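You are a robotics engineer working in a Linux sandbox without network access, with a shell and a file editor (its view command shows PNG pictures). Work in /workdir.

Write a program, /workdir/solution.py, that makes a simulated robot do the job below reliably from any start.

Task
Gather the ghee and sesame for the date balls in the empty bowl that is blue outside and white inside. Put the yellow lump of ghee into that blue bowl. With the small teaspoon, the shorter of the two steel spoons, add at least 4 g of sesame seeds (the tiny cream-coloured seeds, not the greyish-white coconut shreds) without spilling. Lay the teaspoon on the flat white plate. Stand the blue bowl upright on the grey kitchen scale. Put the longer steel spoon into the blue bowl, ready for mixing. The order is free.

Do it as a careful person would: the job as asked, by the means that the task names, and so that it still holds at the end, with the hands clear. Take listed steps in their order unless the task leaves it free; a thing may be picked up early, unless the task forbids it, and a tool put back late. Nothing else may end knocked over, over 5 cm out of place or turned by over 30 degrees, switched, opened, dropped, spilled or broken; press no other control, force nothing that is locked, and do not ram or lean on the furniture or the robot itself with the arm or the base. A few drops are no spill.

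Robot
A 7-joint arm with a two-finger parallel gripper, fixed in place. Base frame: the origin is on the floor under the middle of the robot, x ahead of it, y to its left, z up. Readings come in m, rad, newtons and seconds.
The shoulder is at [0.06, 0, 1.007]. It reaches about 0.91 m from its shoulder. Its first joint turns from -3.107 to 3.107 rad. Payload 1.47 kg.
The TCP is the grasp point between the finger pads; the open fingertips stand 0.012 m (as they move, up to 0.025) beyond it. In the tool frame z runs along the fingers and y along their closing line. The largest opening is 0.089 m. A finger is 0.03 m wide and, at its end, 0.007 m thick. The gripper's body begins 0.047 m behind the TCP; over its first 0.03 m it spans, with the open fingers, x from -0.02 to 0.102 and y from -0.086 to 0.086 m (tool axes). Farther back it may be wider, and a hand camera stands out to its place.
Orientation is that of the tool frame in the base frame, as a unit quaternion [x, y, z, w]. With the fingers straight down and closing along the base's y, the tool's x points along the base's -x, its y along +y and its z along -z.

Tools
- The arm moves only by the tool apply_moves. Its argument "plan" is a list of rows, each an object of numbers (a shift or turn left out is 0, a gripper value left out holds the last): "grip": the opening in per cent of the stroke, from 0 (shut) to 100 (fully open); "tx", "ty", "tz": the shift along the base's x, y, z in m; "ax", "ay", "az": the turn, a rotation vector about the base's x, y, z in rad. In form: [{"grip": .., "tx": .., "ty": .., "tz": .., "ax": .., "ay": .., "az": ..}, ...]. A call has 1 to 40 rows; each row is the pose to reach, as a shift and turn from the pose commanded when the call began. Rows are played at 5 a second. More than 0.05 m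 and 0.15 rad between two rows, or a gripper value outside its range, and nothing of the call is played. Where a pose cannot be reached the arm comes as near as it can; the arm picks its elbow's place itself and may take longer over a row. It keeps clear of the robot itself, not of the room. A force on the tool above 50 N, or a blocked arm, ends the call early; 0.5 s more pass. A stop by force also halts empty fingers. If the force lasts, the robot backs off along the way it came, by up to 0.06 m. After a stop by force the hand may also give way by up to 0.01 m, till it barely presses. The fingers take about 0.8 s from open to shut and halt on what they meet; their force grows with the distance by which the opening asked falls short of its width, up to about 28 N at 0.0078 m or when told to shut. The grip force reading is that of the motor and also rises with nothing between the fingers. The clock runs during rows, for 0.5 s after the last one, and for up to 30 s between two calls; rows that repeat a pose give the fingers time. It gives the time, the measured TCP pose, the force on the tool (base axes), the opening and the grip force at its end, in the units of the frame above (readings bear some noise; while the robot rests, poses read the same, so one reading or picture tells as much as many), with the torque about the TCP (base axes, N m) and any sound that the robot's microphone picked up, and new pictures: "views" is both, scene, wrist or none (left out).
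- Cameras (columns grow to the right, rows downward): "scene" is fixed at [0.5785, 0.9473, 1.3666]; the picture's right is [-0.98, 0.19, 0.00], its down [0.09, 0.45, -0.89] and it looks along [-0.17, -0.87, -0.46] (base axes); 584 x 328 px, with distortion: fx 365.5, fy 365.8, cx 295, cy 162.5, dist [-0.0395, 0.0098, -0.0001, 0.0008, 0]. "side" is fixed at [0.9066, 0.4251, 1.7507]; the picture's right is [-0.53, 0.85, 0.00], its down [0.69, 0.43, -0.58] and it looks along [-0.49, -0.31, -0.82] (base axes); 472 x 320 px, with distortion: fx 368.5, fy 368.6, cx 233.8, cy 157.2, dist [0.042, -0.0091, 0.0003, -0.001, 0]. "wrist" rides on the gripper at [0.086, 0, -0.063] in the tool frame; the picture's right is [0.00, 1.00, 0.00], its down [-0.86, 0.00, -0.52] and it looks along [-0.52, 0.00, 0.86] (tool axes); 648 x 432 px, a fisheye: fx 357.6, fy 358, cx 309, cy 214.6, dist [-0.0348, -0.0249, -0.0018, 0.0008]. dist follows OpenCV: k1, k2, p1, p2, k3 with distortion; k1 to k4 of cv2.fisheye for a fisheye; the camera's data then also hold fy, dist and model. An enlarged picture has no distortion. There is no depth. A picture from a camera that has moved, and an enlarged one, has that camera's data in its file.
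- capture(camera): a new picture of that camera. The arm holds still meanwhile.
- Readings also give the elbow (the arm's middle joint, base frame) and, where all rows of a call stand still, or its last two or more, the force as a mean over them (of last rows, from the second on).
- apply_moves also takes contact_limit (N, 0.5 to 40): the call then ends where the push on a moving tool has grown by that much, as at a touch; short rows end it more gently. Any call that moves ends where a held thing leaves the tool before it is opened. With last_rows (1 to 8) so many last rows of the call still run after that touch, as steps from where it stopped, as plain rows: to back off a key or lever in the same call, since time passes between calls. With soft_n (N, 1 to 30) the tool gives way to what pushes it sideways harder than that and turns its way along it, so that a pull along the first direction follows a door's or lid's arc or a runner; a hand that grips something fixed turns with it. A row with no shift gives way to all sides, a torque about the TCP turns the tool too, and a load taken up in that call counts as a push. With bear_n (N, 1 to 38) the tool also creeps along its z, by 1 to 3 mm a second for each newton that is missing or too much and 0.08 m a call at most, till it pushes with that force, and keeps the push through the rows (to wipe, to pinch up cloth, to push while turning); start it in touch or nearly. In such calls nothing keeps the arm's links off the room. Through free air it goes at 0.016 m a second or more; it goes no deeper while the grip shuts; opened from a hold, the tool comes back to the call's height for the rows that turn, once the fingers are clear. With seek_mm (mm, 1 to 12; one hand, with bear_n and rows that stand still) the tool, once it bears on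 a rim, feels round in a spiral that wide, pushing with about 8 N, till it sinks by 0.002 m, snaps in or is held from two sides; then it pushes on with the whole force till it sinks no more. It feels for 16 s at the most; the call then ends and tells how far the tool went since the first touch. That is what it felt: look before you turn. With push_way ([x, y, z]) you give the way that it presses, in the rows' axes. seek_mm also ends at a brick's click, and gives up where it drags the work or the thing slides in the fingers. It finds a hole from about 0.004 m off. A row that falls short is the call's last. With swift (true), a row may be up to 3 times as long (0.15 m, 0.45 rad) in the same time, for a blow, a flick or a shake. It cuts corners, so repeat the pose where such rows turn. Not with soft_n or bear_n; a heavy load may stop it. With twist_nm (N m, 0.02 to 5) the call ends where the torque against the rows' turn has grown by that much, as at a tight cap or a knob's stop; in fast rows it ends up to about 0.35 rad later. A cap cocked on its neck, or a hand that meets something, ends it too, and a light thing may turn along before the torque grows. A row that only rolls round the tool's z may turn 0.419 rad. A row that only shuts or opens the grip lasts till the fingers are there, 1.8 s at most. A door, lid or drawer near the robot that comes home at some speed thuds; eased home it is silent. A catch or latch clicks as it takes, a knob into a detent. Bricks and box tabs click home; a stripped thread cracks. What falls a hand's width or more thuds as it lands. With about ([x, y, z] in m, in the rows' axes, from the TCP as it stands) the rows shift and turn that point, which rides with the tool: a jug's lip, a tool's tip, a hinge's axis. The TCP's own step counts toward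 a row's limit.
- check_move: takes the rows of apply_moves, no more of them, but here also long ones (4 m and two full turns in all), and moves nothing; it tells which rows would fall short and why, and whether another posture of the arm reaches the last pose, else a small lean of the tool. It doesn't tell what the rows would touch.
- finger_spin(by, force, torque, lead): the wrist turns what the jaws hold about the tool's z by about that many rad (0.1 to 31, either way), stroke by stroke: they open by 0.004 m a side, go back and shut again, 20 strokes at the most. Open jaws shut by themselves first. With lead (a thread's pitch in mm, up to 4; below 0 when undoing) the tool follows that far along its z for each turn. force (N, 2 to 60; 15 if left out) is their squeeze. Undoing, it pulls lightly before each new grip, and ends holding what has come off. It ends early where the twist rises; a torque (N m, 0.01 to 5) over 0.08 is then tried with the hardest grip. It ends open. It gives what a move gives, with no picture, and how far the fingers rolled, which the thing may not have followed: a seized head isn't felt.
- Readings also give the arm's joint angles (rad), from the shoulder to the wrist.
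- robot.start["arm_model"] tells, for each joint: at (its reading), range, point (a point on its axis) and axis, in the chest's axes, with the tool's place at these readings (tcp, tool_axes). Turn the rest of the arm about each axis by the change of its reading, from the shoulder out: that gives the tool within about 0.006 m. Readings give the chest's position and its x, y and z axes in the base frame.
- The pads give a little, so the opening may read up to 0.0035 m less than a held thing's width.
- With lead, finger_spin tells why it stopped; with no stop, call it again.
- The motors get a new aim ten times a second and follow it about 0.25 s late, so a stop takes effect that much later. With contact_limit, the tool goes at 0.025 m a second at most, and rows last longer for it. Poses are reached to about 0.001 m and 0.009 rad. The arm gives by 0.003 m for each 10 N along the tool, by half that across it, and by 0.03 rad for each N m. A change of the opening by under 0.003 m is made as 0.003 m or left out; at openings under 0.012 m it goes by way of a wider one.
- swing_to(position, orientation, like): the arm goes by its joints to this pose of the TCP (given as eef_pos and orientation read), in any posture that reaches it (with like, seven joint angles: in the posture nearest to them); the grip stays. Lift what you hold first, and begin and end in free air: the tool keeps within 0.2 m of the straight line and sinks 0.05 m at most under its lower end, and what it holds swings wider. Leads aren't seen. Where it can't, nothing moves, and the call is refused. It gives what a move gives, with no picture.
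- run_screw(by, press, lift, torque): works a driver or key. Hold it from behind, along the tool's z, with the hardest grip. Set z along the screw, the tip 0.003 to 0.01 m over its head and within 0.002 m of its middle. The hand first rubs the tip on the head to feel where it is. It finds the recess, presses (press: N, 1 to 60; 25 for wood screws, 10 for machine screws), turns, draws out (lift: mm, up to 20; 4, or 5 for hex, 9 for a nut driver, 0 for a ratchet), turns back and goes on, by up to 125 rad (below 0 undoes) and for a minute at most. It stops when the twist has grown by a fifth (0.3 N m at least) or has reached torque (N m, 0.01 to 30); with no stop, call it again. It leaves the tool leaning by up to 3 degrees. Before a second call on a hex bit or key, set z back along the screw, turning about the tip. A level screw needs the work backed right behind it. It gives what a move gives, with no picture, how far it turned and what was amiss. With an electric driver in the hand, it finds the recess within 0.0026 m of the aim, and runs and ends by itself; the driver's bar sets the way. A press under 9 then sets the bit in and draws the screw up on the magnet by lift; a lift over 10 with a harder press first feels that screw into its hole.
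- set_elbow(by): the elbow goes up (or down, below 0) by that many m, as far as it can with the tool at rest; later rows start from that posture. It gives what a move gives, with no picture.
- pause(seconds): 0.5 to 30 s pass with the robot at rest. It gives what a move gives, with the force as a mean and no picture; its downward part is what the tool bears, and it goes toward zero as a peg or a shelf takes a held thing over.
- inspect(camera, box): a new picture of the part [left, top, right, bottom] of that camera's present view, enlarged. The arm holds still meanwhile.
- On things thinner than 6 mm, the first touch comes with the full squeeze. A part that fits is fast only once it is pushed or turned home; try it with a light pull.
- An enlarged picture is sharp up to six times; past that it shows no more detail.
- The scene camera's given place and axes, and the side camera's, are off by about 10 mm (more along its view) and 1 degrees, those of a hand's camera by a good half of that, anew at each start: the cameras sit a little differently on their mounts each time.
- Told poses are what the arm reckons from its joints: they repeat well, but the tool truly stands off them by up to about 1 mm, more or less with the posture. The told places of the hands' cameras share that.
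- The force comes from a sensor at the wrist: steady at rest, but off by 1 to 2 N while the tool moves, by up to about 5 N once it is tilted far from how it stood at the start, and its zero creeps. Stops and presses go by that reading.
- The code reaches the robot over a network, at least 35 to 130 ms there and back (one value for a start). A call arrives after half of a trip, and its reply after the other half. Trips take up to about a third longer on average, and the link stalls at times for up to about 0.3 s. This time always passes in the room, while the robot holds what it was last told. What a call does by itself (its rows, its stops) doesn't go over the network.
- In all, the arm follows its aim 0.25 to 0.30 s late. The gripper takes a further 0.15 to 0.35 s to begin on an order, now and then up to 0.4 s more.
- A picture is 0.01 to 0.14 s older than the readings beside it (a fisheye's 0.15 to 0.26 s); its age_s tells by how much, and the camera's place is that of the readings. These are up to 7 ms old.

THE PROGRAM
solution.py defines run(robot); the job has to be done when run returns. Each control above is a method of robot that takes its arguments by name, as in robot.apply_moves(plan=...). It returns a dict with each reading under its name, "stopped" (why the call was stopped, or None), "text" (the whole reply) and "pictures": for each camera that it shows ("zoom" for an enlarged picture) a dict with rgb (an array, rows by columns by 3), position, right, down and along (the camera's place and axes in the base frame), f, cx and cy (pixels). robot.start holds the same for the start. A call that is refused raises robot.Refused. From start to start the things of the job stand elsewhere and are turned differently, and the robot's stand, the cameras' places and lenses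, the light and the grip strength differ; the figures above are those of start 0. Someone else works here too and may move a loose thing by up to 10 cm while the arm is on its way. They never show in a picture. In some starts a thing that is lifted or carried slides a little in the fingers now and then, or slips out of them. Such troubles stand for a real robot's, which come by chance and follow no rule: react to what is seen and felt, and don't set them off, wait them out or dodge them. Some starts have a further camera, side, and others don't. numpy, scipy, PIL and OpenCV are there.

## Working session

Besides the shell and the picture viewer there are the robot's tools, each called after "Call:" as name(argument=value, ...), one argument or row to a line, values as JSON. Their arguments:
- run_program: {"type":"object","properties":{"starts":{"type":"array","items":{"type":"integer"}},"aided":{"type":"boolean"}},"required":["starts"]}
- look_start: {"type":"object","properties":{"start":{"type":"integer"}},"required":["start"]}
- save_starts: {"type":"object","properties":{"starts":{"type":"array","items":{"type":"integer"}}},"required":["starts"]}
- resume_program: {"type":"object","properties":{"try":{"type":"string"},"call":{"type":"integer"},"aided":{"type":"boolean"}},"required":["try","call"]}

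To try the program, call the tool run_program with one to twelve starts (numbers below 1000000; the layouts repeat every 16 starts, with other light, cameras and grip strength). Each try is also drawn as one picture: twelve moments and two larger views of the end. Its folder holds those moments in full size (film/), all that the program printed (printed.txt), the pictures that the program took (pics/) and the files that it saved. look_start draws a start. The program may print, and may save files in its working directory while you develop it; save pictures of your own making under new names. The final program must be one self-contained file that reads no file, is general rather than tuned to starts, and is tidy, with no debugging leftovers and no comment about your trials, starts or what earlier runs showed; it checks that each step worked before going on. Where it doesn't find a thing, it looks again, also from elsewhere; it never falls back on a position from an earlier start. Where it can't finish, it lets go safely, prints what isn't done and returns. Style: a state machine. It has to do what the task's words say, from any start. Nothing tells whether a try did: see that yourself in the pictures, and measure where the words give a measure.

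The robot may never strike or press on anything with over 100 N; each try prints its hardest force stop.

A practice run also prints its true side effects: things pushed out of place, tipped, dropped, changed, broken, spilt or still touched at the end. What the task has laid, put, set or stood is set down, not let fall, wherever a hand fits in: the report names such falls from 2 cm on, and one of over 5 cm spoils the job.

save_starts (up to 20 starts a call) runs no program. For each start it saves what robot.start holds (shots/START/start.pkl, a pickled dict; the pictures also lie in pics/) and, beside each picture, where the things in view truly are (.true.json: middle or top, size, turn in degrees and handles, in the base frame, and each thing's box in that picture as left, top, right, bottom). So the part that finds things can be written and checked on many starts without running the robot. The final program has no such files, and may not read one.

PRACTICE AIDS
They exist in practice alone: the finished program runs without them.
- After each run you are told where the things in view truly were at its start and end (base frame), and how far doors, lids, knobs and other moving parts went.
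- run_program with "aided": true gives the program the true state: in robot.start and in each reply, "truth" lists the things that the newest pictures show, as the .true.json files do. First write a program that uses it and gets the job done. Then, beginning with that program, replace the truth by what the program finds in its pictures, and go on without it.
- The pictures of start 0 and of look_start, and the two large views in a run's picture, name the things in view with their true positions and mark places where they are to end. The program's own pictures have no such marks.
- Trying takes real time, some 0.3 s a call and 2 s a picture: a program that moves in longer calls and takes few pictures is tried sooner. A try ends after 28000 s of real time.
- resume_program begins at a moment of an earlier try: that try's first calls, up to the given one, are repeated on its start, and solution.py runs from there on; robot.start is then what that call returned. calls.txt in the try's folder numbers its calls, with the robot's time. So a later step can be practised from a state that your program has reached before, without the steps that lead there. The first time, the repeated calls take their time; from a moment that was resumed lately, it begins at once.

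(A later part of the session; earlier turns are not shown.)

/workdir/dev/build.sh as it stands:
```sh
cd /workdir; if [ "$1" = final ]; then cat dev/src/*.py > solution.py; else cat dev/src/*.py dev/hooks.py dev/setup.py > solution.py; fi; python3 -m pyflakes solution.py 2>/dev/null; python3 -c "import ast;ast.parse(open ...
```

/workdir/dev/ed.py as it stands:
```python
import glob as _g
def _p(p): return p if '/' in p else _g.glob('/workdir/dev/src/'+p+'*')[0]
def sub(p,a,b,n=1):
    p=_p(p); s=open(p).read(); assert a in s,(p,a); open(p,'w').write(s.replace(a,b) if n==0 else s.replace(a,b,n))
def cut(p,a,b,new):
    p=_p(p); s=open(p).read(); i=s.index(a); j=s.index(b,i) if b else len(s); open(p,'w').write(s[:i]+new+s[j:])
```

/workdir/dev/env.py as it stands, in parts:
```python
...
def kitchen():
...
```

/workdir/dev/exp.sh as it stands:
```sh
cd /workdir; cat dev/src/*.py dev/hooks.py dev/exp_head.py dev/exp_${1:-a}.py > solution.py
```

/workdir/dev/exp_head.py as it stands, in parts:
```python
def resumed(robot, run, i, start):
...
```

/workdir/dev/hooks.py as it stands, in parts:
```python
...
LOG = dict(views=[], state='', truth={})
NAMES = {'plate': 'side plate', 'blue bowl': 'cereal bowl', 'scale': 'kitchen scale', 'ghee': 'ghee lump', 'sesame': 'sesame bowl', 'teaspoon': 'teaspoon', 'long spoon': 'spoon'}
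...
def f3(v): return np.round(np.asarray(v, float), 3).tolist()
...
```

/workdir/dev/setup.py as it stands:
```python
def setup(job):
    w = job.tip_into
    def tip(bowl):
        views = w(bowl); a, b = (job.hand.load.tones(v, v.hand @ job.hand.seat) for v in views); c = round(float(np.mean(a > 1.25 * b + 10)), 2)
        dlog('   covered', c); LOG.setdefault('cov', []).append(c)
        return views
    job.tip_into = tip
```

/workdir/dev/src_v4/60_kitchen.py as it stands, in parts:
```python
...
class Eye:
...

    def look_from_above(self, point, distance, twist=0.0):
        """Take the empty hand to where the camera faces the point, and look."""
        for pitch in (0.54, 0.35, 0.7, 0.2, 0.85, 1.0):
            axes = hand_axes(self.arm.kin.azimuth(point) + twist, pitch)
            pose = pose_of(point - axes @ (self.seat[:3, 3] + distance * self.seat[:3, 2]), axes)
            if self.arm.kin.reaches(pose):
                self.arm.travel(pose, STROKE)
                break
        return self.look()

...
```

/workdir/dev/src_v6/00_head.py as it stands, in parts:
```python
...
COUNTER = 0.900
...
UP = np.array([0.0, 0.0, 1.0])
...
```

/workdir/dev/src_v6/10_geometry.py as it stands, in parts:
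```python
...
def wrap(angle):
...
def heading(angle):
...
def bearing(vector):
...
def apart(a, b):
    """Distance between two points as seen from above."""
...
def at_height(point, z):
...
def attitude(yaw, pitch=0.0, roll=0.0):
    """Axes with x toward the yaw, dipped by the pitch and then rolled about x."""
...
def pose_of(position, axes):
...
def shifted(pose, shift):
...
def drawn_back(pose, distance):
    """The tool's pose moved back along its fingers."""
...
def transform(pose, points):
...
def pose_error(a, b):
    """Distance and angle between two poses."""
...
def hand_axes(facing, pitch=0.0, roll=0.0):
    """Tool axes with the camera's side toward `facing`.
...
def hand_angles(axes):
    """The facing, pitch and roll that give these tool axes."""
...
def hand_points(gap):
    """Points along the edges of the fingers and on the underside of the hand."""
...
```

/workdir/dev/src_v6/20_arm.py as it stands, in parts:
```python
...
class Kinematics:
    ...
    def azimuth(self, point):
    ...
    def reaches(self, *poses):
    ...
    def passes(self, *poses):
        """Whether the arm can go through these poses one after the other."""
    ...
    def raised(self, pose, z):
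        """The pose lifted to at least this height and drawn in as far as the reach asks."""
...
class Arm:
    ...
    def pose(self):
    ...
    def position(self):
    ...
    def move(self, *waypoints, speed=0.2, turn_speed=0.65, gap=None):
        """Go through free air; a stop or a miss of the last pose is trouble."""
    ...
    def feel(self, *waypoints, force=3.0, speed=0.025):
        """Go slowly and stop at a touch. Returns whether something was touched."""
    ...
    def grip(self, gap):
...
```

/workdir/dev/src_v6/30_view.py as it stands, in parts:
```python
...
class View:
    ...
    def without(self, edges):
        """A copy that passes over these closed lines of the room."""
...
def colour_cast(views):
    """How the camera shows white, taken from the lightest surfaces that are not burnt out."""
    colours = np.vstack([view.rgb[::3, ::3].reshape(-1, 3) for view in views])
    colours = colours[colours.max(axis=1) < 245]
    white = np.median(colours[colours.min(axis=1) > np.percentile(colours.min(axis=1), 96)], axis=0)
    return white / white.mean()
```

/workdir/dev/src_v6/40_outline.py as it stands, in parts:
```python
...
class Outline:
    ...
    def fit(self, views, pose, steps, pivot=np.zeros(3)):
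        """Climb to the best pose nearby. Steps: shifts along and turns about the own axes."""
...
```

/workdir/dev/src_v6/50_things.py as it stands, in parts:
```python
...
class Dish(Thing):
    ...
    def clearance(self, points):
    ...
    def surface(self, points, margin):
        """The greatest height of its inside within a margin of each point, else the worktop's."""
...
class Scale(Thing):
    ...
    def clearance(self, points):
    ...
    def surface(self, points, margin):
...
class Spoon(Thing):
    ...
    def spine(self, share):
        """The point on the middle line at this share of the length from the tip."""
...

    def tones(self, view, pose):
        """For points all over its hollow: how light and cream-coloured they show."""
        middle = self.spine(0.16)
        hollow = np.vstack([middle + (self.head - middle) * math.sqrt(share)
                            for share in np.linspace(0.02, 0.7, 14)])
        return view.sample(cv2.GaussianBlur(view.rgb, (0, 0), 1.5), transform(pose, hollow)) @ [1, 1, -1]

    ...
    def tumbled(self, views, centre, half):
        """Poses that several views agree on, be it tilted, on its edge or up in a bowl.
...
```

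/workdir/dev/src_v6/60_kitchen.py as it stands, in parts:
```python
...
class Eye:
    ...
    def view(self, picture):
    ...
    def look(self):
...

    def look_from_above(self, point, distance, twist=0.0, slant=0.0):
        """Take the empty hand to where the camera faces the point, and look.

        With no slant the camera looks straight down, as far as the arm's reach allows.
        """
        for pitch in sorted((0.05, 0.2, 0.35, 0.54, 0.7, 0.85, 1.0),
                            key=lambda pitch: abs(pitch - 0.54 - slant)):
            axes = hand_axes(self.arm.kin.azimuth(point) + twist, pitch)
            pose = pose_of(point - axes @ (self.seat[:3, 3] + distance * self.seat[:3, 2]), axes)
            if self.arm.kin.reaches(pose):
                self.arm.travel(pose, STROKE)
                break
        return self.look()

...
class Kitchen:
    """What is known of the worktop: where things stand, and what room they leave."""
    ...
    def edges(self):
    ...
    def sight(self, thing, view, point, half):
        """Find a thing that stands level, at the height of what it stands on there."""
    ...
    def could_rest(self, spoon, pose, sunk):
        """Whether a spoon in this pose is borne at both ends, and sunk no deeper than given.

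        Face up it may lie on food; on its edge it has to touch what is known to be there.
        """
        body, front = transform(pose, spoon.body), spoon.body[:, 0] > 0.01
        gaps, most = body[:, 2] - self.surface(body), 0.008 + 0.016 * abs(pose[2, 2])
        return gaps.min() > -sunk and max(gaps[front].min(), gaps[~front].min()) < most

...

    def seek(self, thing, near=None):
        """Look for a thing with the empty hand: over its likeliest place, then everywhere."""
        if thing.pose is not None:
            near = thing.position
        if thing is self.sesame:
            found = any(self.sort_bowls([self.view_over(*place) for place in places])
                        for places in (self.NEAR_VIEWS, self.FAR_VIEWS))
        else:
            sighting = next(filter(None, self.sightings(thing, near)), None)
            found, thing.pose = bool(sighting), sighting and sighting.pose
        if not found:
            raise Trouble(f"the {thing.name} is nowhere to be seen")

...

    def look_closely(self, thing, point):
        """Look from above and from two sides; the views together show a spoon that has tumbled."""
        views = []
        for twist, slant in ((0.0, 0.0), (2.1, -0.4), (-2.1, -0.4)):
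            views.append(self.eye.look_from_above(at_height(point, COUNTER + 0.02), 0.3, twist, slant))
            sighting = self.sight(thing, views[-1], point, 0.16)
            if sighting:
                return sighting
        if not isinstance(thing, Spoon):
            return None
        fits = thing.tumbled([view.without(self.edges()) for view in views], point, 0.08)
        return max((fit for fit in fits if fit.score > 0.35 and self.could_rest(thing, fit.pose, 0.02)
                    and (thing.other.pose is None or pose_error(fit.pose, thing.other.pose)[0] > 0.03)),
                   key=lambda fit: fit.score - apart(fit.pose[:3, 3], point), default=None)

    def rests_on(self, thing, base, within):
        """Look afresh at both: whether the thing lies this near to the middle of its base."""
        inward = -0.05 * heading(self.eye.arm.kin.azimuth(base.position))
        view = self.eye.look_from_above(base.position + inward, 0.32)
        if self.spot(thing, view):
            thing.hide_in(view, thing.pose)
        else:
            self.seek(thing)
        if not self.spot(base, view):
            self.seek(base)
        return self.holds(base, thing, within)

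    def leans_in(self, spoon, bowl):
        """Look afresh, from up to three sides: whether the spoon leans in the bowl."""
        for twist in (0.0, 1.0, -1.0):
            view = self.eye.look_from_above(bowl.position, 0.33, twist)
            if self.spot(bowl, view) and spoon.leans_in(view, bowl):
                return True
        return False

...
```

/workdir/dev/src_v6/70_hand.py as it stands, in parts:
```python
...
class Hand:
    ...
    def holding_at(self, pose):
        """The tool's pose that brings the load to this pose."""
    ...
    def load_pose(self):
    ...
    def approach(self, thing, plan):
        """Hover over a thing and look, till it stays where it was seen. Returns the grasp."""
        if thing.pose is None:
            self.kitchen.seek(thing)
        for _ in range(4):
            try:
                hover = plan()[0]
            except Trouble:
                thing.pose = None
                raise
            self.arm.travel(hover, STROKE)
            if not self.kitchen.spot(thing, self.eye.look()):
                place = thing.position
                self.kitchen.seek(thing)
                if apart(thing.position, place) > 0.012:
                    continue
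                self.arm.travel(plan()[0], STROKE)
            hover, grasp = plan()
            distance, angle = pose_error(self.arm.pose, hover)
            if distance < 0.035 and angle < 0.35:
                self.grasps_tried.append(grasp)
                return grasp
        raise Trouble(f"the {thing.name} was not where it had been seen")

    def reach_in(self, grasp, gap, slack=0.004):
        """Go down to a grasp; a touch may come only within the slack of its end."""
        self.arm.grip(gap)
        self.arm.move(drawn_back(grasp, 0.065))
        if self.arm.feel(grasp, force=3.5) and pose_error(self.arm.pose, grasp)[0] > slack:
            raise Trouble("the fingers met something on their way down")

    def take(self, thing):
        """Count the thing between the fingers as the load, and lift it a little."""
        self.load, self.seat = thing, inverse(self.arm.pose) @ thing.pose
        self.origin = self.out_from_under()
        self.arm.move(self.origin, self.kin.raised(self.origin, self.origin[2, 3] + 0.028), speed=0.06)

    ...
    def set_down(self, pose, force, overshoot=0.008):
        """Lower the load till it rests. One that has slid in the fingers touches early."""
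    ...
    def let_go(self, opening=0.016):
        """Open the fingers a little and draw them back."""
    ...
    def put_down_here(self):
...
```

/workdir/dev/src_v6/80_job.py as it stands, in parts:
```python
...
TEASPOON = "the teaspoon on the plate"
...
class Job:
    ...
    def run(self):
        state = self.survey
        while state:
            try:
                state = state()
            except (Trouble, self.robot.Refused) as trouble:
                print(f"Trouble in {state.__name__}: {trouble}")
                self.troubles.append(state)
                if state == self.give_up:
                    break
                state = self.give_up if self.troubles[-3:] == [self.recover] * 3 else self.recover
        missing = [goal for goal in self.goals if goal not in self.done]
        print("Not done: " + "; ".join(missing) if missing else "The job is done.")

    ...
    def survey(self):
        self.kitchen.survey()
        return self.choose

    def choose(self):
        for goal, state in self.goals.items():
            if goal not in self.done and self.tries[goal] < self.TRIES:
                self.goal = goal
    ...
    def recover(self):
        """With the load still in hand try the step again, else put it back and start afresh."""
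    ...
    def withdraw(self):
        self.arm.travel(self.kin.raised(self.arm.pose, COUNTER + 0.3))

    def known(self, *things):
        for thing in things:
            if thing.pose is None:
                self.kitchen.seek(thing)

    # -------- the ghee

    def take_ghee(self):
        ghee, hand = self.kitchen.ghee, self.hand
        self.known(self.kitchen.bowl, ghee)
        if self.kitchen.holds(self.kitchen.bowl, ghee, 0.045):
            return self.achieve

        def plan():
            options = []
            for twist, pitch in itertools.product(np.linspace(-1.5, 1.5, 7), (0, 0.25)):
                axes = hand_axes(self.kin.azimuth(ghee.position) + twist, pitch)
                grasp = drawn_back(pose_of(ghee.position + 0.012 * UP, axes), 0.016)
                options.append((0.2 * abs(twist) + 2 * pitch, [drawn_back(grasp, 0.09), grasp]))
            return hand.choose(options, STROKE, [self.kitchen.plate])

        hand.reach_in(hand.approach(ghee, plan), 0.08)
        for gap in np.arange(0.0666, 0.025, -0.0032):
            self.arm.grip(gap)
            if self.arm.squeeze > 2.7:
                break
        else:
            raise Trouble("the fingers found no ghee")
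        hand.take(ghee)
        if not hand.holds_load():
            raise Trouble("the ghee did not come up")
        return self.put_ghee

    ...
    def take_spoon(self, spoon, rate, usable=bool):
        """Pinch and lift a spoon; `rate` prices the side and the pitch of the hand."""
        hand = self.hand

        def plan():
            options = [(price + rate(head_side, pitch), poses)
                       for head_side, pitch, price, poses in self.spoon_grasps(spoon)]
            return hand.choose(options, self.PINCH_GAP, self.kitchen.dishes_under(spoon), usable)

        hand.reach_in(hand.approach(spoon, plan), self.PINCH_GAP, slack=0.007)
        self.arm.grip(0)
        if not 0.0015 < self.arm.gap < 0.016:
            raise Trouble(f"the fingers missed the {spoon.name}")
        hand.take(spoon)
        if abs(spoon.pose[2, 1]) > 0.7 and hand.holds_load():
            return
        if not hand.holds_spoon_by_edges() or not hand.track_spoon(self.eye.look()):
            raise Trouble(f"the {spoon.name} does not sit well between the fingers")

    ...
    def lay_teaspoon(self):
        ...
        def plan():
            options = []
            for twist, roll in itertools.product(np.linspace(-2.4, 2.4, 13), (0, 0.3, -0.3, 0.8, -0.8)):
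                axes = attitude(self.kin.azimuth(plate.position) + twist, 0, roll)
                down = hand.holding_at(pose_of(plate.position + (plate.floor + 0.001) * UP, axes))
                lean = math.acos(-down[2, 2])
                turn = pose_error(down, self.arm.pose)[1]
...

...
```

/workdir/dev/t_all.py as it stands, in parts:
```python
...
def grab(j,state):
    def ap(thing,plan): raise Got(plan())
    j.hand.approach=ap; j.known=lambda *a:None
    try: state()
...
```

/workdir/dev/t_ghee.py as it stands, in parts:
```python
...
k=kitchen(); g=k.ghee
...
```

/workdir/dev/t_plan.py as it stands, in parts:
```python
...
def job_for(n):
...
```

```bash
cd /workdir; python - <<'EOF'
exec(open('dev/ed.py').read())
sub('70','''                self.grasps_tried.append(grasp)
                return grasp''','''                return grasp''')
sub('70','''        self.arm.grip(gap)
        self.arm.move(drawn_back(grasp, 0.065))''','''        self.grasps_tried.append(grasp)
        self.arm.grip(gap)
        self.arm.move(drawn_back(grasp, 0.065))''')
sub('70','''    def take(self, thing):''','''    def press_flat(self, spoon):
        """Level a spoon that rests rolled, by a light press on the end of its handle."""
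        axes, hand = hand_axes(*hand_angles(self.arm.pose[:3, :3])[:2]), hand_points(0)
        points = hand @ axes.T
        toe = points[points[:, 2] < points[:, 2].min() + 0.001].mean(axis=0)
        press = pose_of(transform(spoon.pose, spoon.spine(0.88)) - toe, axes)
        over, clear = shifted(press, 0.025 * UP), shifted(press, 0.075 * UP)
        room = self.kitchen.clearance(transform(press, hand), [self.kitchen.plate])
        if room > 0.002 and self.kin.reaches(clear, press):
            self.arm.grip(0)
            self.arm.move(clear, over, speed=0.08)
            self.arm.feel(shifted(press, -0.004 * UP))
            self.arm.move(clear, speed=0.08)

    def take(self, thing):''')
sub('80','''        hand.reach_in(hand.approach(spoon, plan), self.PINCH_GAP, slack=0.007)
''','''        grasp = hand.approach(spoon, plan)
        if 0.15 < abs(spoon.pose[2, 1]) < 0.5 and spoon.position[2] < COUNTER + 0.01:
            hand.press_flat(spoon)
            grasp = hand.approach(spoon, plan)
        hand.reach_in(grasp, self.PINCH_GAP, slack=0.007)
''')
sub('60','''        gaps, most = body[:, 2] - self.surface(body), 0.008 + 0.016 * abs(pose[2, 2])
        return gaps.min() > -sunk and max(gaps[front].min(), gaps[~front].min()) < most''','''        gaps, most = body[:, 2] - self.surface(body, 0.005), 0.008 + 0.016 * abs(pose[2, 2])
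        return (np.min(body[:, 2] - self.surface(body)) > -sunk
                and max(gaps[front].min(), gaps[~front].min()) < most)''')
EOF
cat > dev/exp_a.py <<'EOF'
def run(robot):
    job = resumed(robot,'023_start120',11,120); k=job.kitchen; h=job.hand; arm=job.arm
    job.goal=TEASPOON
    def truth(s):
        t=LOG['truth'].get(NAMES[s.name],{}); return t.get('tilt')
    def lay(place,roll):
        y=bearing(h.load_pose[:3,0])
        for r,dy in itertools.product((roll,-roll),(0,.5,-.5,1,-1)):
            down=h.holding_at(pose_of(place,attitude(y+dy,0,r)))
            if job.kin.passes(arm.pose,shifted(down,.04*UP),down,drawn_back(down,.08)): break
        arm.move(job.kin.raised(arm.pose,COUNTER+.08),shifted(down,.05*UP),speed=.1); h.set_down(down,2.5); h.let_go()
    pf=h.press_flat
    def press(s):
        a=truth(s); t=arm.reading['time_s']; pf(s); job.eye.look(); print('  pressed',s.name,a,'->',truth(s),round(arm.reading['time_s']-t,1),f3(hand_angles(arm.pose[:3,:3])))
    h.press_flat=press
    def take(s,side,pitch):
        for _ in range(4):
            try:
                h.grasps_tried=[]; job.take_spoon(s,lambda hs,p:abs(p-pitch)+3*(hs!=side)); print('took',s.name,arm.gap,truth(s)); return
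            except Trouble as t:
                print('   regain',t); job.troubles.append(None); job.recover()
    A=np.array([.44,.44,COUNTER+.001]); P=k.plate.position+.006*UP; B=np.array([.55,-.05,COUNTER+.001])
    for s,place,roll,side,pitch in [(k.teaspoon,A,.42,True,.15),(k.teaspoon,A,-.42,False,0),(k.teaspoon,P,.42,True,.15),(k.teaspoon,P,-.42,True,.3),(k.long_spoon,B,.42,False,0),(k.long_spoon,B,-.42,True,.15),(k.long_spoon,B,.42,False,-.3)]:
      try:
        if h.load is not s:
            if h.load: lay(A,0)
            take(s,False,0)
        lay(place,roll); take(s,side,pitch)
      except Exception: print(traceback.format_exc()[-300:])
    pickle.dump(LOG['views'], open('views.pkl', 'wb'))
EOF
bash dev/exp.sh a
```

```text
(no output)
```

Call:
resume_program(
  try="023_start120",
  call=57,
  aided=true,
)

```text
start 120: the program ran to its end; ended at 403 s after 148 calls; force stops 0; side effects: dessert spoon is still touched; picture: runs/034_start120/film.png
truly, at the start (base frame, m): ghee lump middle [0.284, 0.354, 0.919]; cereal bowl middle [0.419, 0.151, 0.934], turned -91.0 degrees; teaspoon middle [0.427, 0.477, 0.907], turned 37.0 degrees; sesame bowl middle [0.653, 0.249, 0.925], turned -45.0 degrees; side plate middle [0.283, 0.354, 0.91], turned -45.0 degrees; kitchen scale pan top [0.39, 0.632, 0.918], turned -41.0 degrees; spoon middle [0.724, 0.036, 0.909], turned 164.0 degrees; kitchen scale tare button middle [0.363, 0.518, 0.919], slid to -0.0 (shut 0.0, open 0.002); walnut piece middle [0.539, 0.354, 0.932], turned -19.0 degrees; walnut piece middle [0.544, 0.338, 0.929], turned -42.0 degrees; walnut half middle [0.561, 0.325, 0.933], turned -46.0 degrees; walnut half middle [0.562, 0.307, 0.93], turned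 -54.0 degrees
truly, at the end (base frame, m): ghee lump middle [0.486, 0.244, 0.922]; cereal bowl middle [0.47, 0.237, 0.934], turned -92.0 degrees; teaspoon middle [0.439, 0.442, 0.907], turned 96.0 degrees; sesame bowl middle [0.653, 0.249, 0.925], turned -45.0 degrees; side plate middle [0.283, 0.354, 0.91], turned -45.0 degrees; kitchen scale pan top [0.39, 0.632, 0.918], turned -41.0 degrees; spoon middle [0.547, -0.049, 0.937], turned 145.0 degrees; coconut bowl middle [0.766, 0.219, 0.925], turned -45.0 degrees; walnut half middle [0.562, 0.307, 0.93], turned -54.0 degrees; walnut half middle [0.585, 0.316, 0.932], turned -54.0 degrees; walnut piece middle [0.611, 0.315, 0.935], turned -64.0 degrees; walnut half middle [0.561, 0.325, 0.933], turned -46.0 degrees; walnut bowl middle [0.576, 0.335, 0.925], turned -45.0 degrees; walnut piece middle [0.544, 0.338, 0.929], turned -42.0 degrees; walnut piece middle [0.578, 0.341, 0.929], turned -52.0 degrees; walnut half middle [0.604, 0.346, 0.941], turned -46.0 degrees
truly, parts that move: kitchen scale tare button slides from 0 (shut) to 2 (open) mm: -0 at the start, -0 to -0 on the way, -0 at the end
  pressed teaspoon 13 -> 0 9.7 [0.664, 0.149, 0.004]
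took teaspoon 0.0077 1
took teaspoon 0.0077 5
took teaspoon 0.0077 5
took teaspoon 0.0077 1
took long spoon 0.0084 3
took long spoon 0.0084 0
took long spoon 0.0077 6
took long spoon 0.0084 3
```

```bash
cd /workdir; cat dev/t_tum.py; grep -n "tumbled\|DROP\|TROUBLE" runs/029_start123/log.txt runs/029_start117/log.txt | cut -c1-220 | head -40; grep -n "pic" runs/029_start123/log.txt | tail -3
```

```text
exec(open('/workdir/dev/env.py').read())
def kit(D):
    k=kitchen(); T={}
    for x in D: 
        for n,t in x['T'].items(): T.setdefault(n,t)
    P=lambda n,z:pose_of(at_height(T[n]['centre'],T[n]['centre'][2]-z),attitude(math.radians((T[n].get('yaw') or 0)+90*('scale' in n))))
    for t,n,z in ((k.plate,'side plate',.01),(k.bowl,'cereal bowl',.034),(k.scale,'kitchen scale',.009),(k.sesame,'sesame bowl',.025)):
        if n in T: t.pose=P(n,z)
    if k.sesame.pose is not None: k.other_bowls=[SmallBowl('o',pose_of(k.sesame.position+d,np.eye(3))) for d in ([-.077,.087,0],[-.057,.2,0],[.113,-.03,0])]
    return k
if __name__=='__main__' and len(sys.argv)==1:
    D=loadv('027_start110'); k=kit(D); sp=k.teaspoon
    views=[x['view'].without(k.edges()) for x in D[1:4]]
    ax=attitude(math.radians(107),math.radians(18)); p=pose_of(np.array([.631,.17,.947])-ax@[0,0,.007],ax)
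    f=sp.outline.fit(views,p,(0.002, 0.002, 0.002, 0.15, 0.04, 0.03)); print(f.score,f.pose[:3,3],angles_of(f.pose[:3,:3]))
    b=transform(f.pose,sp.body); print((b[:,2]-k.surface(b)).min())
    for v in views:
        for pitch in (.2,.45):
            for g in sp.outline.guesses(v,np.array([.631,.17,.945]),.1,3,attitude(0,pitch)): print(pitch,g[:3,3],round(bearing(g[:3,0]),2),round(sp.outline.score([v],g,2.0),2))
if __name__=='__main__' and len(sys.argv)>1:
    for a in sys.argv[1:]:
        run,i=a.split(':')[:2]; i=int(i); D=loadv(run); k=kit(D); sp=k.long_spoon if a.count(':')>1 else k.teaspoon
        t=next(x['T'][n] for x in D[i:i+4] for n in ['spoon' if sp is k.long_spoon else 'teaspoon'] if n in x['T']); c=np.array(t['centre'])
        views=[x['view'].without(k.edges()) for x in (D[i:i+2]+D[i+3:i+4] if run<'029' else D[i:i+3])]; v=D[i]['view'].pose; pt=v[:3,3]+v[:3,2]*(v[2,3]-.91)/-v[2,2]; t0=time.time()
        L=sorted(sp.tumbled(views,pt,.08),key=lambda s:-s.score); print(a,c,t['yaw'],t['tilt'],'aim',pt,round(time.time()-t0,1)); seen=[]
        for s in L[:8]:
            if any(sum(pose_error(s.pose,q))<.25 for q in seen): continue
            seen.append(s.pose); print('   ',round(s.score,2),np.round(transform(s.pose,[0,0,.007])-c,3),np.round(np.degrees(angles_of(s.pose[:3,:3]))),k.could_rest(sp,s.pose,.02))
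runs/029_start123/log.txt:87:DROP teaspoon
runs/029_start123/log.txt:89:TROUBLE the held thing left the tool
runs/029_start123/log.txt:107:TROUBLE the fingers missed the teaspoon
runs/029_start123/log.txt:131:TROUBLE stopped in row 4: the held thing left the tool; the commanded pose is now the measured one
runs/029_start123/log.txt:149:TROUBLE stopped in row 6: the held thing left the tool; the commanded pose is now the measured one
runs/029_start123/log.txt:172:DROP teaspoon
runs/029_start123/log.txt:174:TROUBLE the held thing left the tool
runs/029_start117/log.txt:95:DROP teaspoon
runs/029_start117/log.txt:97:TROUBLE the held thing left the tool
runs/029_start117/log.txt:113:   tumbled 0.53 [0.625, 0.185, 0.942] [1.485, 0.088, 0.056] err [0.001, -0.001, 0.002] yaw 85/85.0 tilt 6/6 at [0.626, 0.186, 0.9]
runs/029_start117/log.txt:156:   tumbled 0.15 [0.365, 0.319, 0.913] [-2.082, 0.118, -1.277] err [-0.253, 0.13, -0.032] yaw -119/85.0 tilt 73/6 at [0.287, 0.352, 0.9]
runs/029_start117/log.txt:169:   tumbled 0.27 [0.304, 0.137, 0.893] [-0.651, -0.024, 1.549] err [-0.324, -0.055, -0.054] yaw -37/85.0 tilt 89/6 at [0.387, 0.145, 0.9]
180:   pic 22 capture
182:   pic 23 capture
184:   pic 24 capture
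```

```bash
cd /workdir; python - <<'EOF'
exec(open('dev/ed.py').read())
cut('60','''        With no slant the camera looks straight down''','''            pose = pose_of(point - axes''','''        With no slant the camera looks straight down. Slant and twist yield to the arm's reach.
        """
        pitches = sorted((0.05, 0.2, 0.35, 0.54, 0.7, 0.85, 1.0),
                         key=lambda pitch: abs(pitch - 0.54 - slant))
        for share, pitch in itertools.product((1, 0.7, 0.4, 0), pitches):
            axes = hand_axes(self.arm.kin.azimuth(point) + share * twist, pitch)
''')
EOF
cat > dev/t_look.py <<'EOF'
import sys; sys.argv=sys.argv[:1]
exec(open('/workdir/dev/t_plan.py').read())
j=job_for(0); got=[]
j.arm.travel=lambda p,g:got.append(p); j.eye.look=lambda:None
for P in [(.63,.3),(.69,.21),(.75,.2),(.63,.42),(.42,.63),(.28,.35),(.25,.25),(.45,.1),(.73,-.14),(.8,0),(.5,.55),(.55,.62)]:
    got.clear()
    for tw,sl in ((0,0),(2.1,-.4),(-2.1,-.4)): j.eye.look_from_above(np.array([*P,.92]),.3,tw,sl)
    print(P,[(np.round((g@j.eye.seat)[:3,3]-[*P,.92],2).tolist(),round(wrap(hand_angles(g[:3,:3])[0]-j.kin.azimuth([*P,.9])),1),round(transform(g,hand_points(.089))[:,2].min()-.9,2)) for g in got])
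EOF
python dev/t_look.py | sed 's/np.float64//g'; python dev/t_tum.py 029_start117:$(grep -B12 "tumbled 0.53" runs/029_start117/log.txt | grep pic | head -1 | awk '{print $2}')
```

```text
(0.63, 0.3) [([0.0, 0.0, 0.3], (0.0), (0.2)), ([0.01, 0.06, 0.29], (0.8), (0.21)), ([0.05, -0.02, 0.29], (-0.8), (0.21))]
(0.69, 0.21) [([0.0, 0.0, 0.3], (0.0), (0.2)), ([0.02, 0.05, 0.29], (0.8), (0.21)), ([0.05, -0.03, 0.29], (-0.8), (0.21))]
(0.75, 0.2) [([0.0, 0.0, 0.3], (0.0), (0.2)), ([0.0, 0.0, 0.3], (0.8), (0.2)), ([0.0, -0.0, 0.3], (-0.8), (0.2))]
(0.63, 0.42) [([0.0, 0.0, 0.3], (0.0), (0.2)), ([-0.0, 0.0, 0.3], (0.8), (0.2)), ([0.0, -0.0, 0.3], (-0.8), (0.2))]
(0.42, 0.63) [([0.0, 0.0, 0.3], (0.0), (0.2)), ([-0.0, 0.0, 0.3], (0.8), (0.2)), ([0.0, 0.0, 0.3], (-0.8), (0.2))]
(0.28, 0.35) [([0.0, 0.0, 0.3], (0.0), (0.2)), ([-0.1, 0.0, 0.28], (2.1), (0.21)), ([0.05, -0.09, 0.28], (-2.1), (0.21))]
(0.25, 0.25) [([0.0, 0.0, 0.3], (0.0), (0.2)), ([-0.1, 0.01, 0.28], (2.1), (0.21)), ([0.04, -0.09, 0.28], (-2.1), (0.21))]
(0.45, 0.1) [([0.0, 0.0, 0.3], (0.0), (0.2)), ([-0.07, 0.07, 0.28], (2.1), (0.21)), ([-0.03, -0.1, 0.28], (-2.1), (0.21))]
(0.73, -0.14) [([0.0, -0.0, 0.3], (0.0), (0.2)), ([0.0, 0.0, 0.3], (0.8), (0.2)), ([0.0, -0.0, 0.3], (-0.8), (0.2))]
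(0.8, 0) [([0.0, 0.0, 0.3], (0.0), (0.2)), ([-0.03, -0.03, 0.3], (0.8), (0.19)), ([-0.03, 0.03, 0.3], (-0.8), (0.19))]
(0.5, 0.55) [([0.0, 0.0, 0.3], (0.0), (0.2)), ([-0.0, 0.0, 0.3], (0.8), (0.2)), ([0.0, 0.0, 0.3], (-0.8), (0.2))]
(0.55, 0.62) [([0.0, 0.0, 0.3], (0.0), (0.2)), ([0.02, -0.09, 0.29], (0.8), (0.18)), ([-0.09, -0.01, 0.29], (-0.8), (0.18))]
029_start117:13 [0.623 0.186 0.947] 85.0 6 aim [0.6279 0.1853 0.91  ] 17.2
    0.54 [ 0.002 -0.001  0.001] [85.  5. -6.] False
```

```bash
cd /workdir; python - <<'EOF'
exec(open('dev/ed.py').read())
cut('60','''    def look_from_above(self''','''            pose = pose_of(point - axes''','''    def look_from_above(self, point, distance, twist=0.0):
        """Take the empty hand to where the camera faces the point, and look.

        The camera looks straight down, as far as the arm's reach allows.
        """
        for share, pitch in itertools.product((1, 0.5), (0.54, 0.7, 0.35, 0.85, 0.2, 1.0, 0.05)):
            axes = hand_axes(self.arm.kin.azimuth(point) + share * twist, pitch)
''')
cut('60','''    def look_closely(self''','''    def rests_on(''','''    def look_closely(self, thing, point):
        """Look from above and from two sides; the views together show a spoon that has tumbled."""
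        views, azimuth = [], self.eye.arm.kin.azimuth(point)
        for offset in (np.zeros(3), 0.11 * heading(azimuth + 2.1), 0.11 * heading(azimuth - 2.1)):
            views.append(self.eye.look_from_above(at_height(point, COUNTER + 0.02) + offset, 0.29))
            sighting = self.sight(thing, views[-1], point, 0.16)
            if sighting:
                return sighting
        if not isinstance(thing, Spoon):
            return None
        fits = thing.tumbled([view.without(self.edges()) for view in views], point, 0.08)
        likely = [fit for fit in fits if not thing.other.lies_at(fit.pose)
                  and fit.score > (0.35 if self.could_rest(thing, fit.pose, 0.02) else 0.5)]
        return max(likely, key=lambda fit: fit.score - apart(fit.pose[:3, 3], point), default=None)

''')
sub('50','''    def tones(self''','''    def lies_at(self, pose):
        return self.pose is not None and pose_error(pose, self.pose)[0] < 0.03

    def tones(self''')
EOF
sed -i 's/for tw,sl in ((0,0),(2.1,-.4),(-2.1,-.4)): j.eye.look_from_above(np.array(\[\*P,.92\]),.3,tw,sl)/for r,a in ((0,0),(.11,2.1),(.11,-2.1)): j.eye.look_from_above(np.array([*P,.92])+r*heading(a+j.kin.azimuth([*P,.9])),.29)/' dev/t_look.py; python dev/t_look.py | sed 's/np.float64//g'; grep -h "tumbled" runs/02[5-9]*/log.txt | cut -c1-150 | sort -k2 -r | head -40
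```

```text
(0.63, 0.3) [([0.0, 0.0, 0.29], (0.0), (0.19)), ([-0.09, 0.06, 0.29], (0.2), (0.19)), ([-0.0, -0.11, 0.29], (-0.2), (0.19))]
(0.69, 0.21) [([0.0, 0.0, 0.29], (0.0), (0.19)), ([-0.08, 0.07, 0.29], (0.2), (0.19)), ([-0.02, -0.11, 0.29], (-0.2), (0.19))]
(0.75, 0.2) [([0.0, 0.0, 0.29], (0.0), (0.19)), ([-0.08, 0.08, 0.29], (0.1), (0.19)), ([-0.03, -0.11, 0.29], (-0.1), (0.19))]
(0.63, 0.42) [([0.0, 0.0, 0.29], (0.0), (0.19)), ([-0.1, 0.04, 0.29], (0.1), (0.19)), ([0.01, -0.11, 0.29], (-0.1), (0.19))]
(0.42, 0.63) [([0.0, 0.0, 0.29], (0.0), (0.19)), ([-0.11, 0.0, 0.29], (0.1), (0.19)), ([0.06, -0.09, 0.29], (-0.1), (0.19))]
(0.28, 0.35) [([0.0, 0.0, 0.29], (0.0), (0.19)), ([-0.11, 0.01, 0.29], (0.3), (0.19)), ([0.05, -0.1, 0.29], (-0.3), (0.19))]
(0.25, 0.25) [([0.0, 0.0, 0.29], (0.0), (0.19)), ([-0.11, 0.01, 0.29], (0.4), (0.19)), ([0.04, -0.1, 0.29], (-0.4), (0.19))]
(0.45, 0.1) [([0.0, 0.0, 0.29], (0.0), (0.19)), ([-0.08, 0.08, 0.29], (0.3), (0.19)), ([-0.03, -0.11, 0.29], (-0.3), (0.19))]
(0.73, -0.14) [([0.0, -0.0, 0.29], (0.0), (0.19)), ([-0.03, 0.1, 0.29], (0.1), (0.19)), ([-0.07, -0.08, 0.29], (-0.1), (0.19))]
(0.8, 0) [([0.0, 0.0, 0.29], (0.0), (0.19)), ([-0.05, 0.1, 0.29], (0.1), (0.19)), ([-0.05, -0.09, 0.29], (-0.1), (0.19))]
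(0.5, 0.55) [([0.0, 0.0, 0.29], (0.0), (0.19)), ([-0.11, 0.02, 0.29], (0.1), (0.19)), ([0.04, -0.1, 0.29], (-0.1), (0.19))]
(0.55, 0.62) [([0.0, 0.0, 0.29], (0.0), (0.19)), ([-0.11, 0.02, 0.29], (0.1), (0.19)), ([0.04, -0.1, 0.29], (-0.1), (0.19))]
   tumbled 0.7 [0.478, 0.379, 0.921] [-2.605, 0.273, 0.009] err [0.001, -0.0, -0.0] yaw -149/-149.0 tilt 16/18 at [0.478, 0.379, 0.922]
   tumbled 0.67 [0.694, 0.406, 0.94] [-0.178, 0.16, -1.117] err [0.065, 0.242, -0.004] yaw -10/108.0 tilt 64/17
   tumbled 0.67 [0.478, 0.379, 0.922] [-2.605, 0.29, -0.011] err [0.001, -0.001, 0.001] yaw -149/-149.0 tilt 17/18 at [0.466, 0.371, 0.9]
   tumbled 0.66 [0.667, 0.106, 0.931] [1.721, -0.47, 0.039] err [0.001, -0.001, 0.001] yaw 99/98.0 tilt 27/26 at [0.667, 0.105, 0.931]
   tumbled 0.65 [0.746, 0.288, 0.933] [-2.552, 0.125, -1.578] err [0.119, 0.112, -0.014] yaw -146/107.0 tilt 90/17
   tumbled 0.64 [0.761, 0.315, 0.937] [1.51, 0.157, 1.259] err [0.137, 0.145, -0.008] yaw 86/108.0 tilt 72/17
   tumbled 0.63 [0.774, 0.286, 0.944] [-1.639, -0.176, 1.874] err [0.137, 0.116, -0.006] yaw -94/108.0 tilt 107/17
   tumbled 0.63 [0.398, 0.417, 0.921] [-1.399, 0.094, -1.372] err [0.002, 0.001, 0.004] yaw -80/-82.0 tilt 79/85
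   tumbled 0.63 [0.398, 0.415, 0.919] [-1.407, 0.078, -1.355] err [0.002, -0.001, 0.003] yaw -81/-82.0 tilt 78/85
   tumbled 0.61 [0.667, 0.105, 0.931] [1.72, -0.472, -0.005] err [0.001, -0.002, 0.001] yaw 99/98.0 tilt 27/26 at [0.671, 0.101, 0.9]
   tumbled 0.57 [0.738, 0.42, 0.948] [2.204, -0.312, -1.819] err [0.101, 0.246, -0.001] yaw 126/108.0 tilt 104/17
   tumbled 0.56 [0.275, 0.295, 0.914] [2.543, 0.12, 0.134] err [-0.001, 0.0, 0.001] yaw 146/145.0 tilt 10/12
   tumbled 0.55 [0.736, 0.421, 0.942] [2.246, -0.229, -2.004] err [0.099, 0.248, -0.008] yaw 129/108.0 tilt 114/17
   tumbled 0.55 [0.276, 0.295, 0.915] [2.536, 0.118, 0.07] err [-0.001, -0.0, 0.002] yaw 145/145.0 tilt 8/12
   tumbled 0.53 [0.625, 0.185, 0.942] [1.485, 0.088, 0.056] err [0.001, -0.001, 0.002] yaw 85/85.0 tilt 6/6 at [0.626, 0.186, 0.9]
   tumbled 0.52 [0.659, 0.169, 0.939] [2.35, 0.21, 0.015] err [0.002, -0.001, -0.002] yaw 135/135.0 tilt 12/13 at [0.65, 0.166, 0.941]
   tumbled 0.52 [0.65, 0.166, 0.941] [2.13, 0.208, -0.071] err [0.002, -0.001, 0.0] yaw 122/122.0 tilt 13/14 at [0.65, 0.164, 0.942]
   tumbled 0.52 [0.639, 0.16, 0.942] [1.904, 0.191, -0.104] err [0.001, -0.003, 0.001] yaw 109/109.0 tilt 12/14 at [0.638, 0.163, 0.9]
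   tumbled 0.52 [0.637, 0.39, 0.925] [0.576, 0.292, -1.355] err [0.248, 0.302, -0.023] yaw 33/125.0 tilt 78/38 at [0.617, 0.35, 0.933]
   tumbled 0.52 [0.501, 0.031, 0.948] [2.186, 0.673, 0.287] err [0.001, -0.001, 0.001] yaw 125/125.0 tilt 41/44 at [0.497, 0.035, 0.95]
   tumbled 0.51 [0.65, 0.164, 0.942] [2.145, 0.175, -0.058] err [0.002, -0.003, 0.001] yaw 123/122.0 tilt 11/14 at [0.639, 0.16, 0.942]
   tumbled 0.51 [0.642, 0.164, 0.942] [1.926, 0.206, 0.029] err [0.002, -0.002, 0.002] yaw 110/110.0 tilt 12/13 at [0.646, 0.167, 0.942]
   tumbled 0.5 [0.646, 0.167, 0.942] [2.003, 0.213, -0.165] err [0.002, -0.002, 0.001] yaw 115/115.0 tilt 15/13 at [0.643, 0.164, 0.942]
   tumbled 0.5 [0.643, 0.165, 0.942] [1.986, 0.175, 0.029] err [0.001, -0.001, 0.001] yaw 114/114.0 tilt 10/12 at [0.644, 0.166, 0.9]
   tumbled 0.5 [0.639, 0.16, 0.942] [1.91, 0.19, -0.079] err [0.001, -0.003, 0.001] yaw 109/109.0 tilt 12/14 at [0.639, 0.161, 0.94]
   tumbled 0.5 [0.415, 0.67, 0.969] [-2.164, 0.407, 0.081] err [0.003, -0.0, 0.001] yaw -124/-124.0 tilt 24/26 at [0.415, 0.674, 0.9]
   tumbled 0.49 [0.709, 0.454, 0.928] [3.054, -0.487, 0.028] err [0.284, 0.34, -0.026] yaw 175/94.0 tilt 28/33 at [0.689, 0.518, 0.9]
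   tumbled 0.49 [0.508, 0.032, 0.947] [2.427, 0.64, 0.461] err [0.001, -0.001, 0.0] yaw 139/140.0 tilt 44/47 at [0.505, 0.03, 0.947]
   tumbled 0.49 [0.505, 0.03, 0.947] [2.281, 0.665, 0.187] err [0.0, -0.001, 0.001] yaw 131/131.0 tilt 39/42 at [0.501, 0.031, 0.948]
   tumbled 0.48 [0.643, 0.164, 0.942] [1.992, 0.183, 0.048] err [0.001, -0.001, 0.001] yaw 114/114.0 tilt 11/12 at [0.643, 0.165, 0.942]
   tumbled 0.47 [0.729, 0.244, 0.937] [-2.168, 0.131, 1.919] err [0.092, 0.078, -0.012] yaw -124/107.0 tilt 110/17
   tumbled 0.46 [0.497, 0.036, 0.95] [2.01, 0.686, -0.301] err [0.001, -0.002, 0.002] yaw 115/114.0 tilt 42/45 at [0.498, 0.049, 0.9]
   tumbled 0.46 [0.497, 0.035, 0.95] [2.017, 0.687, -0.268] err [0.001, -0.002, 0.002] yaw 116/114.0 tilt 42/45 at [0.497, 0.036, 0.95]
   tumbled 0.46 [0.405, 0.112, 0.954] [-1.088, 0.548, 0.009] err [-0.001, 0.001, -0.001] yaw -62/-62.0 tilt 31/34 at [0.409, 0.115, 0.953]
   tumbled 0.45 [0.768, 0.202, 0.932] [2.918, 0.217, 1.16] err [0.096, 0.068, -0.012] yaw 167/103.0 tilt 67/17 at [0.676, 0.135, 0.94]
   tumbled 0.45 [0.407, 0.115, 0.954] [-1.179, 0.597, -0.043] err [-0.001, 0.002, -0.001] yaw -68/-67.0 tilt 34/34 at [0.411, 0.108, 0.9]
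   tumbled 0.45 [0.401, 0.112, 0.951] [-0.992, 0.611, 0.081] err [-0.001, 0.001, -0.004] yaw -57/-56.0 tilt 35/35 at [0.405, 0.113, 0.954]
   tumbled 0.45 [0.353, 0.016, 0.897] [2.229, 0.015, -0.907] err [-0.046, -0.092, -0.059] yaw 128/-43.0 tilt 52/36 at [0.391, 0.101, 0.95]
   tumbled 0.44 [0.617, 0.35, 0.933] [1.19, 0.271, -1.352] err [0.225, 0.259, -0.015] yaw 68/125.0 tilt 78/38 at [0.636, 0.288, 0.935]
   tumbled 0.44 [0.518, 0.05, 0.942] [2.704, 0.566, -0.114] err [0.002, -0.002, -0.001] yaw 155/155.0 tilt 33/33 at [0.526, 0.049, 0.9]
```

```bash
cd /workdir; python - <<'EOF'
exec(open('dev/ed.py').read())
sub('60','''        likely = [fit for fit in fits if not thing.other.lies_at(fit.pose)
                  and fit.score > (0.35 if self.could_rest(thing, fit.pose, 0.02) else 0.5)]
''','''        likely = [fit for fit in fits if not thing.other.lies_at(fit.pose) and (
            fit.score * fit.pose[2, 2] > 0.5
            or fit.score > 0.35 and self.could_rest(thing, fit.pose, 0.02))]
''')
# known -> Kitchen.locate
cut('80','''    def known(self, *things):''','''    # -------- the ghee''','')
sub('80','self.known(','self.kitchen.locate(',0)
sub('60','''    def seek(self, thing, near=None):''','''    def locate(self, *things):
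        """Seek those of the things whose place is not known."""
        for thing in things:
            if thing.pose is None:
                self.seek(thing)

    def seek(self, thing, near=None):''')
sub('70','''        if thing.pose is None:
            self.kitchen.seek(thing)
        for _ in range(4):''','''        self.kitchen.locate(thing)
        for _ in range(4):''')
sub('60','''        inward = -0.05 * heading(self.eye''','''        self.locate(thing, base)
        inward = -0.05 * heading(self.eye''')
sub('60','''        for twist in (0.0, 1.0, -1.0):
            view''','''        self.locate(bowl)
        for twist in (0.0, 1.0, -1.0):
            view''')
sub('30','colours.min(axis=1) > np.percentile','colours.min(axis=1) >= np.percentile')
sub('80','lean = math.acos(-down[2, 2])','lean = math.atan2(apart(down[:3, 2], UP), -down[2, 2])')
sub('80','''            return self.choose
        self.arm.move(self.kin.raised(self.arm.pose, self.arm.position[2] + 0.03), speed=0.06)''','''            return self.choose
        if self.troubles[-2:] == [self.recover] * 2:
            hand.put_down_here()
            return self.choose
        self.arm.move(self.kin.raised(self.arm.pose, self.arm.position[2] + 0.03), speed=0.06)''')
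sub('80','[self.recover] * 3 else','[self.recover] * 4 else'); sub('80','self.troubles[-3:] ==','self.troubles[-4:] ==')
EOF
sed -i 's/j.known=lambda \*a:None/j.kitchen.locate=lambda *a:None/' dev/t_all.py; bash dev/build.sh final; awk 'length>100{print FILENAME":"FNR": "$0}' dev/src/*.py
```

```text
dev/src/30_view.py:141:     white = np.median(colours[colours.min(axis=1) >= np.percentile(colours.min(axis=1), 96)], axis=0)
dev/src/40_outline.py:108:             guesses.append(pose_of(at_height(last[:3, 3], centre[2]), attitude(bearing(last[:3, 0]))))
dev/src/50_things.py:169:         yellow = (blue < 0.78 * green) & (green > 0.76 * red) & (green > 60) & view.sees(grid.points)
dev/src/50_things.py:224:         return view.sample(cv2.GaussianBlur(view.rgb, (0, 0), 1.5), transform(pose, hollow)) @ [1, 1, -1]
dev/src/50_things.py:259:             pose, score = self.outline.fit(views, start.pose, (0.002, 0.002, 0.002, 0.15, 0.04, 0.03))
dev/src/60_kitchen.py:147:         if sighting and isinstance(thing, Spoon) and not self.could_rest(thing, sighting.pose, 0.005):
dev/src/60_kitchen.py:242:         """How far each set of points has to rise to pass over the worktop and the things near it."""
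dev/src/70_hand.py:95:         self.arm.move(self.origin, self.kin.raised(self.origin, self.origin[2, 3] + 0.028), speed=0.06)
dev/src/80_job.py:23:     SHED = ((0.020, 0.066, 10, 0), (0.020, 0.076, 0, 8), (0.020, 0.076, 0, -8), (0.020, 0.085, -6, 0))
dev/src/80_job.py:238:         for side, twist, lean in itertools.product((-1, 1), (1.5, 1.3, 1.7, 1.1), np.arange(0, 0.33, 0.08)):
dev/src/80_job.py:250:         dip, dig, shed = path[:len(self.DIP)], path[len(self.DIP):-len(self.SHED)], path[-len(self.SHED):]
dev/src/80_job.py:298:             for twist, roll in itertools.product(np.linspace(-2.4, 2.4, 13), (0, 0.3, -0.3, 0.8, -0.8)):
dev/src/80_job.py:303:                 options.append((abs(abs(twist) - 1.6) + 0.1 * turn + 2 * abs(roll) + 10 * max(lean - 0.55, 0),
dev/src/80_job.py:327:                 grasp = drawn_back(pose_of(rim, hand_axes(spoke + side * math.pi / 2, 0, 0.31 * side)), -0.004)
dev/src/80_job.py:349:                 down = hand.holding_at(pose_of(pan, attitude(bearing(hand.load_pose[:3, 0]) + turn)))
dev/src/80_job.py:367:         """Ways to lean the long spoon in the bowl, its tip low on one side, its handle over the rim."""
dev/src/80_job.py:390:         self.take_spoon(spoon, lambda head_side, pitch: abs(pitch) + 0.3 * head_side, leads_into_bowl)
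dev/src/80_job.py:395:         down = hand.bring(bowl, lambda: hand.choose(self.mixing_places(hand.seat), self.arm.gap, [bowl]))[-1]
```

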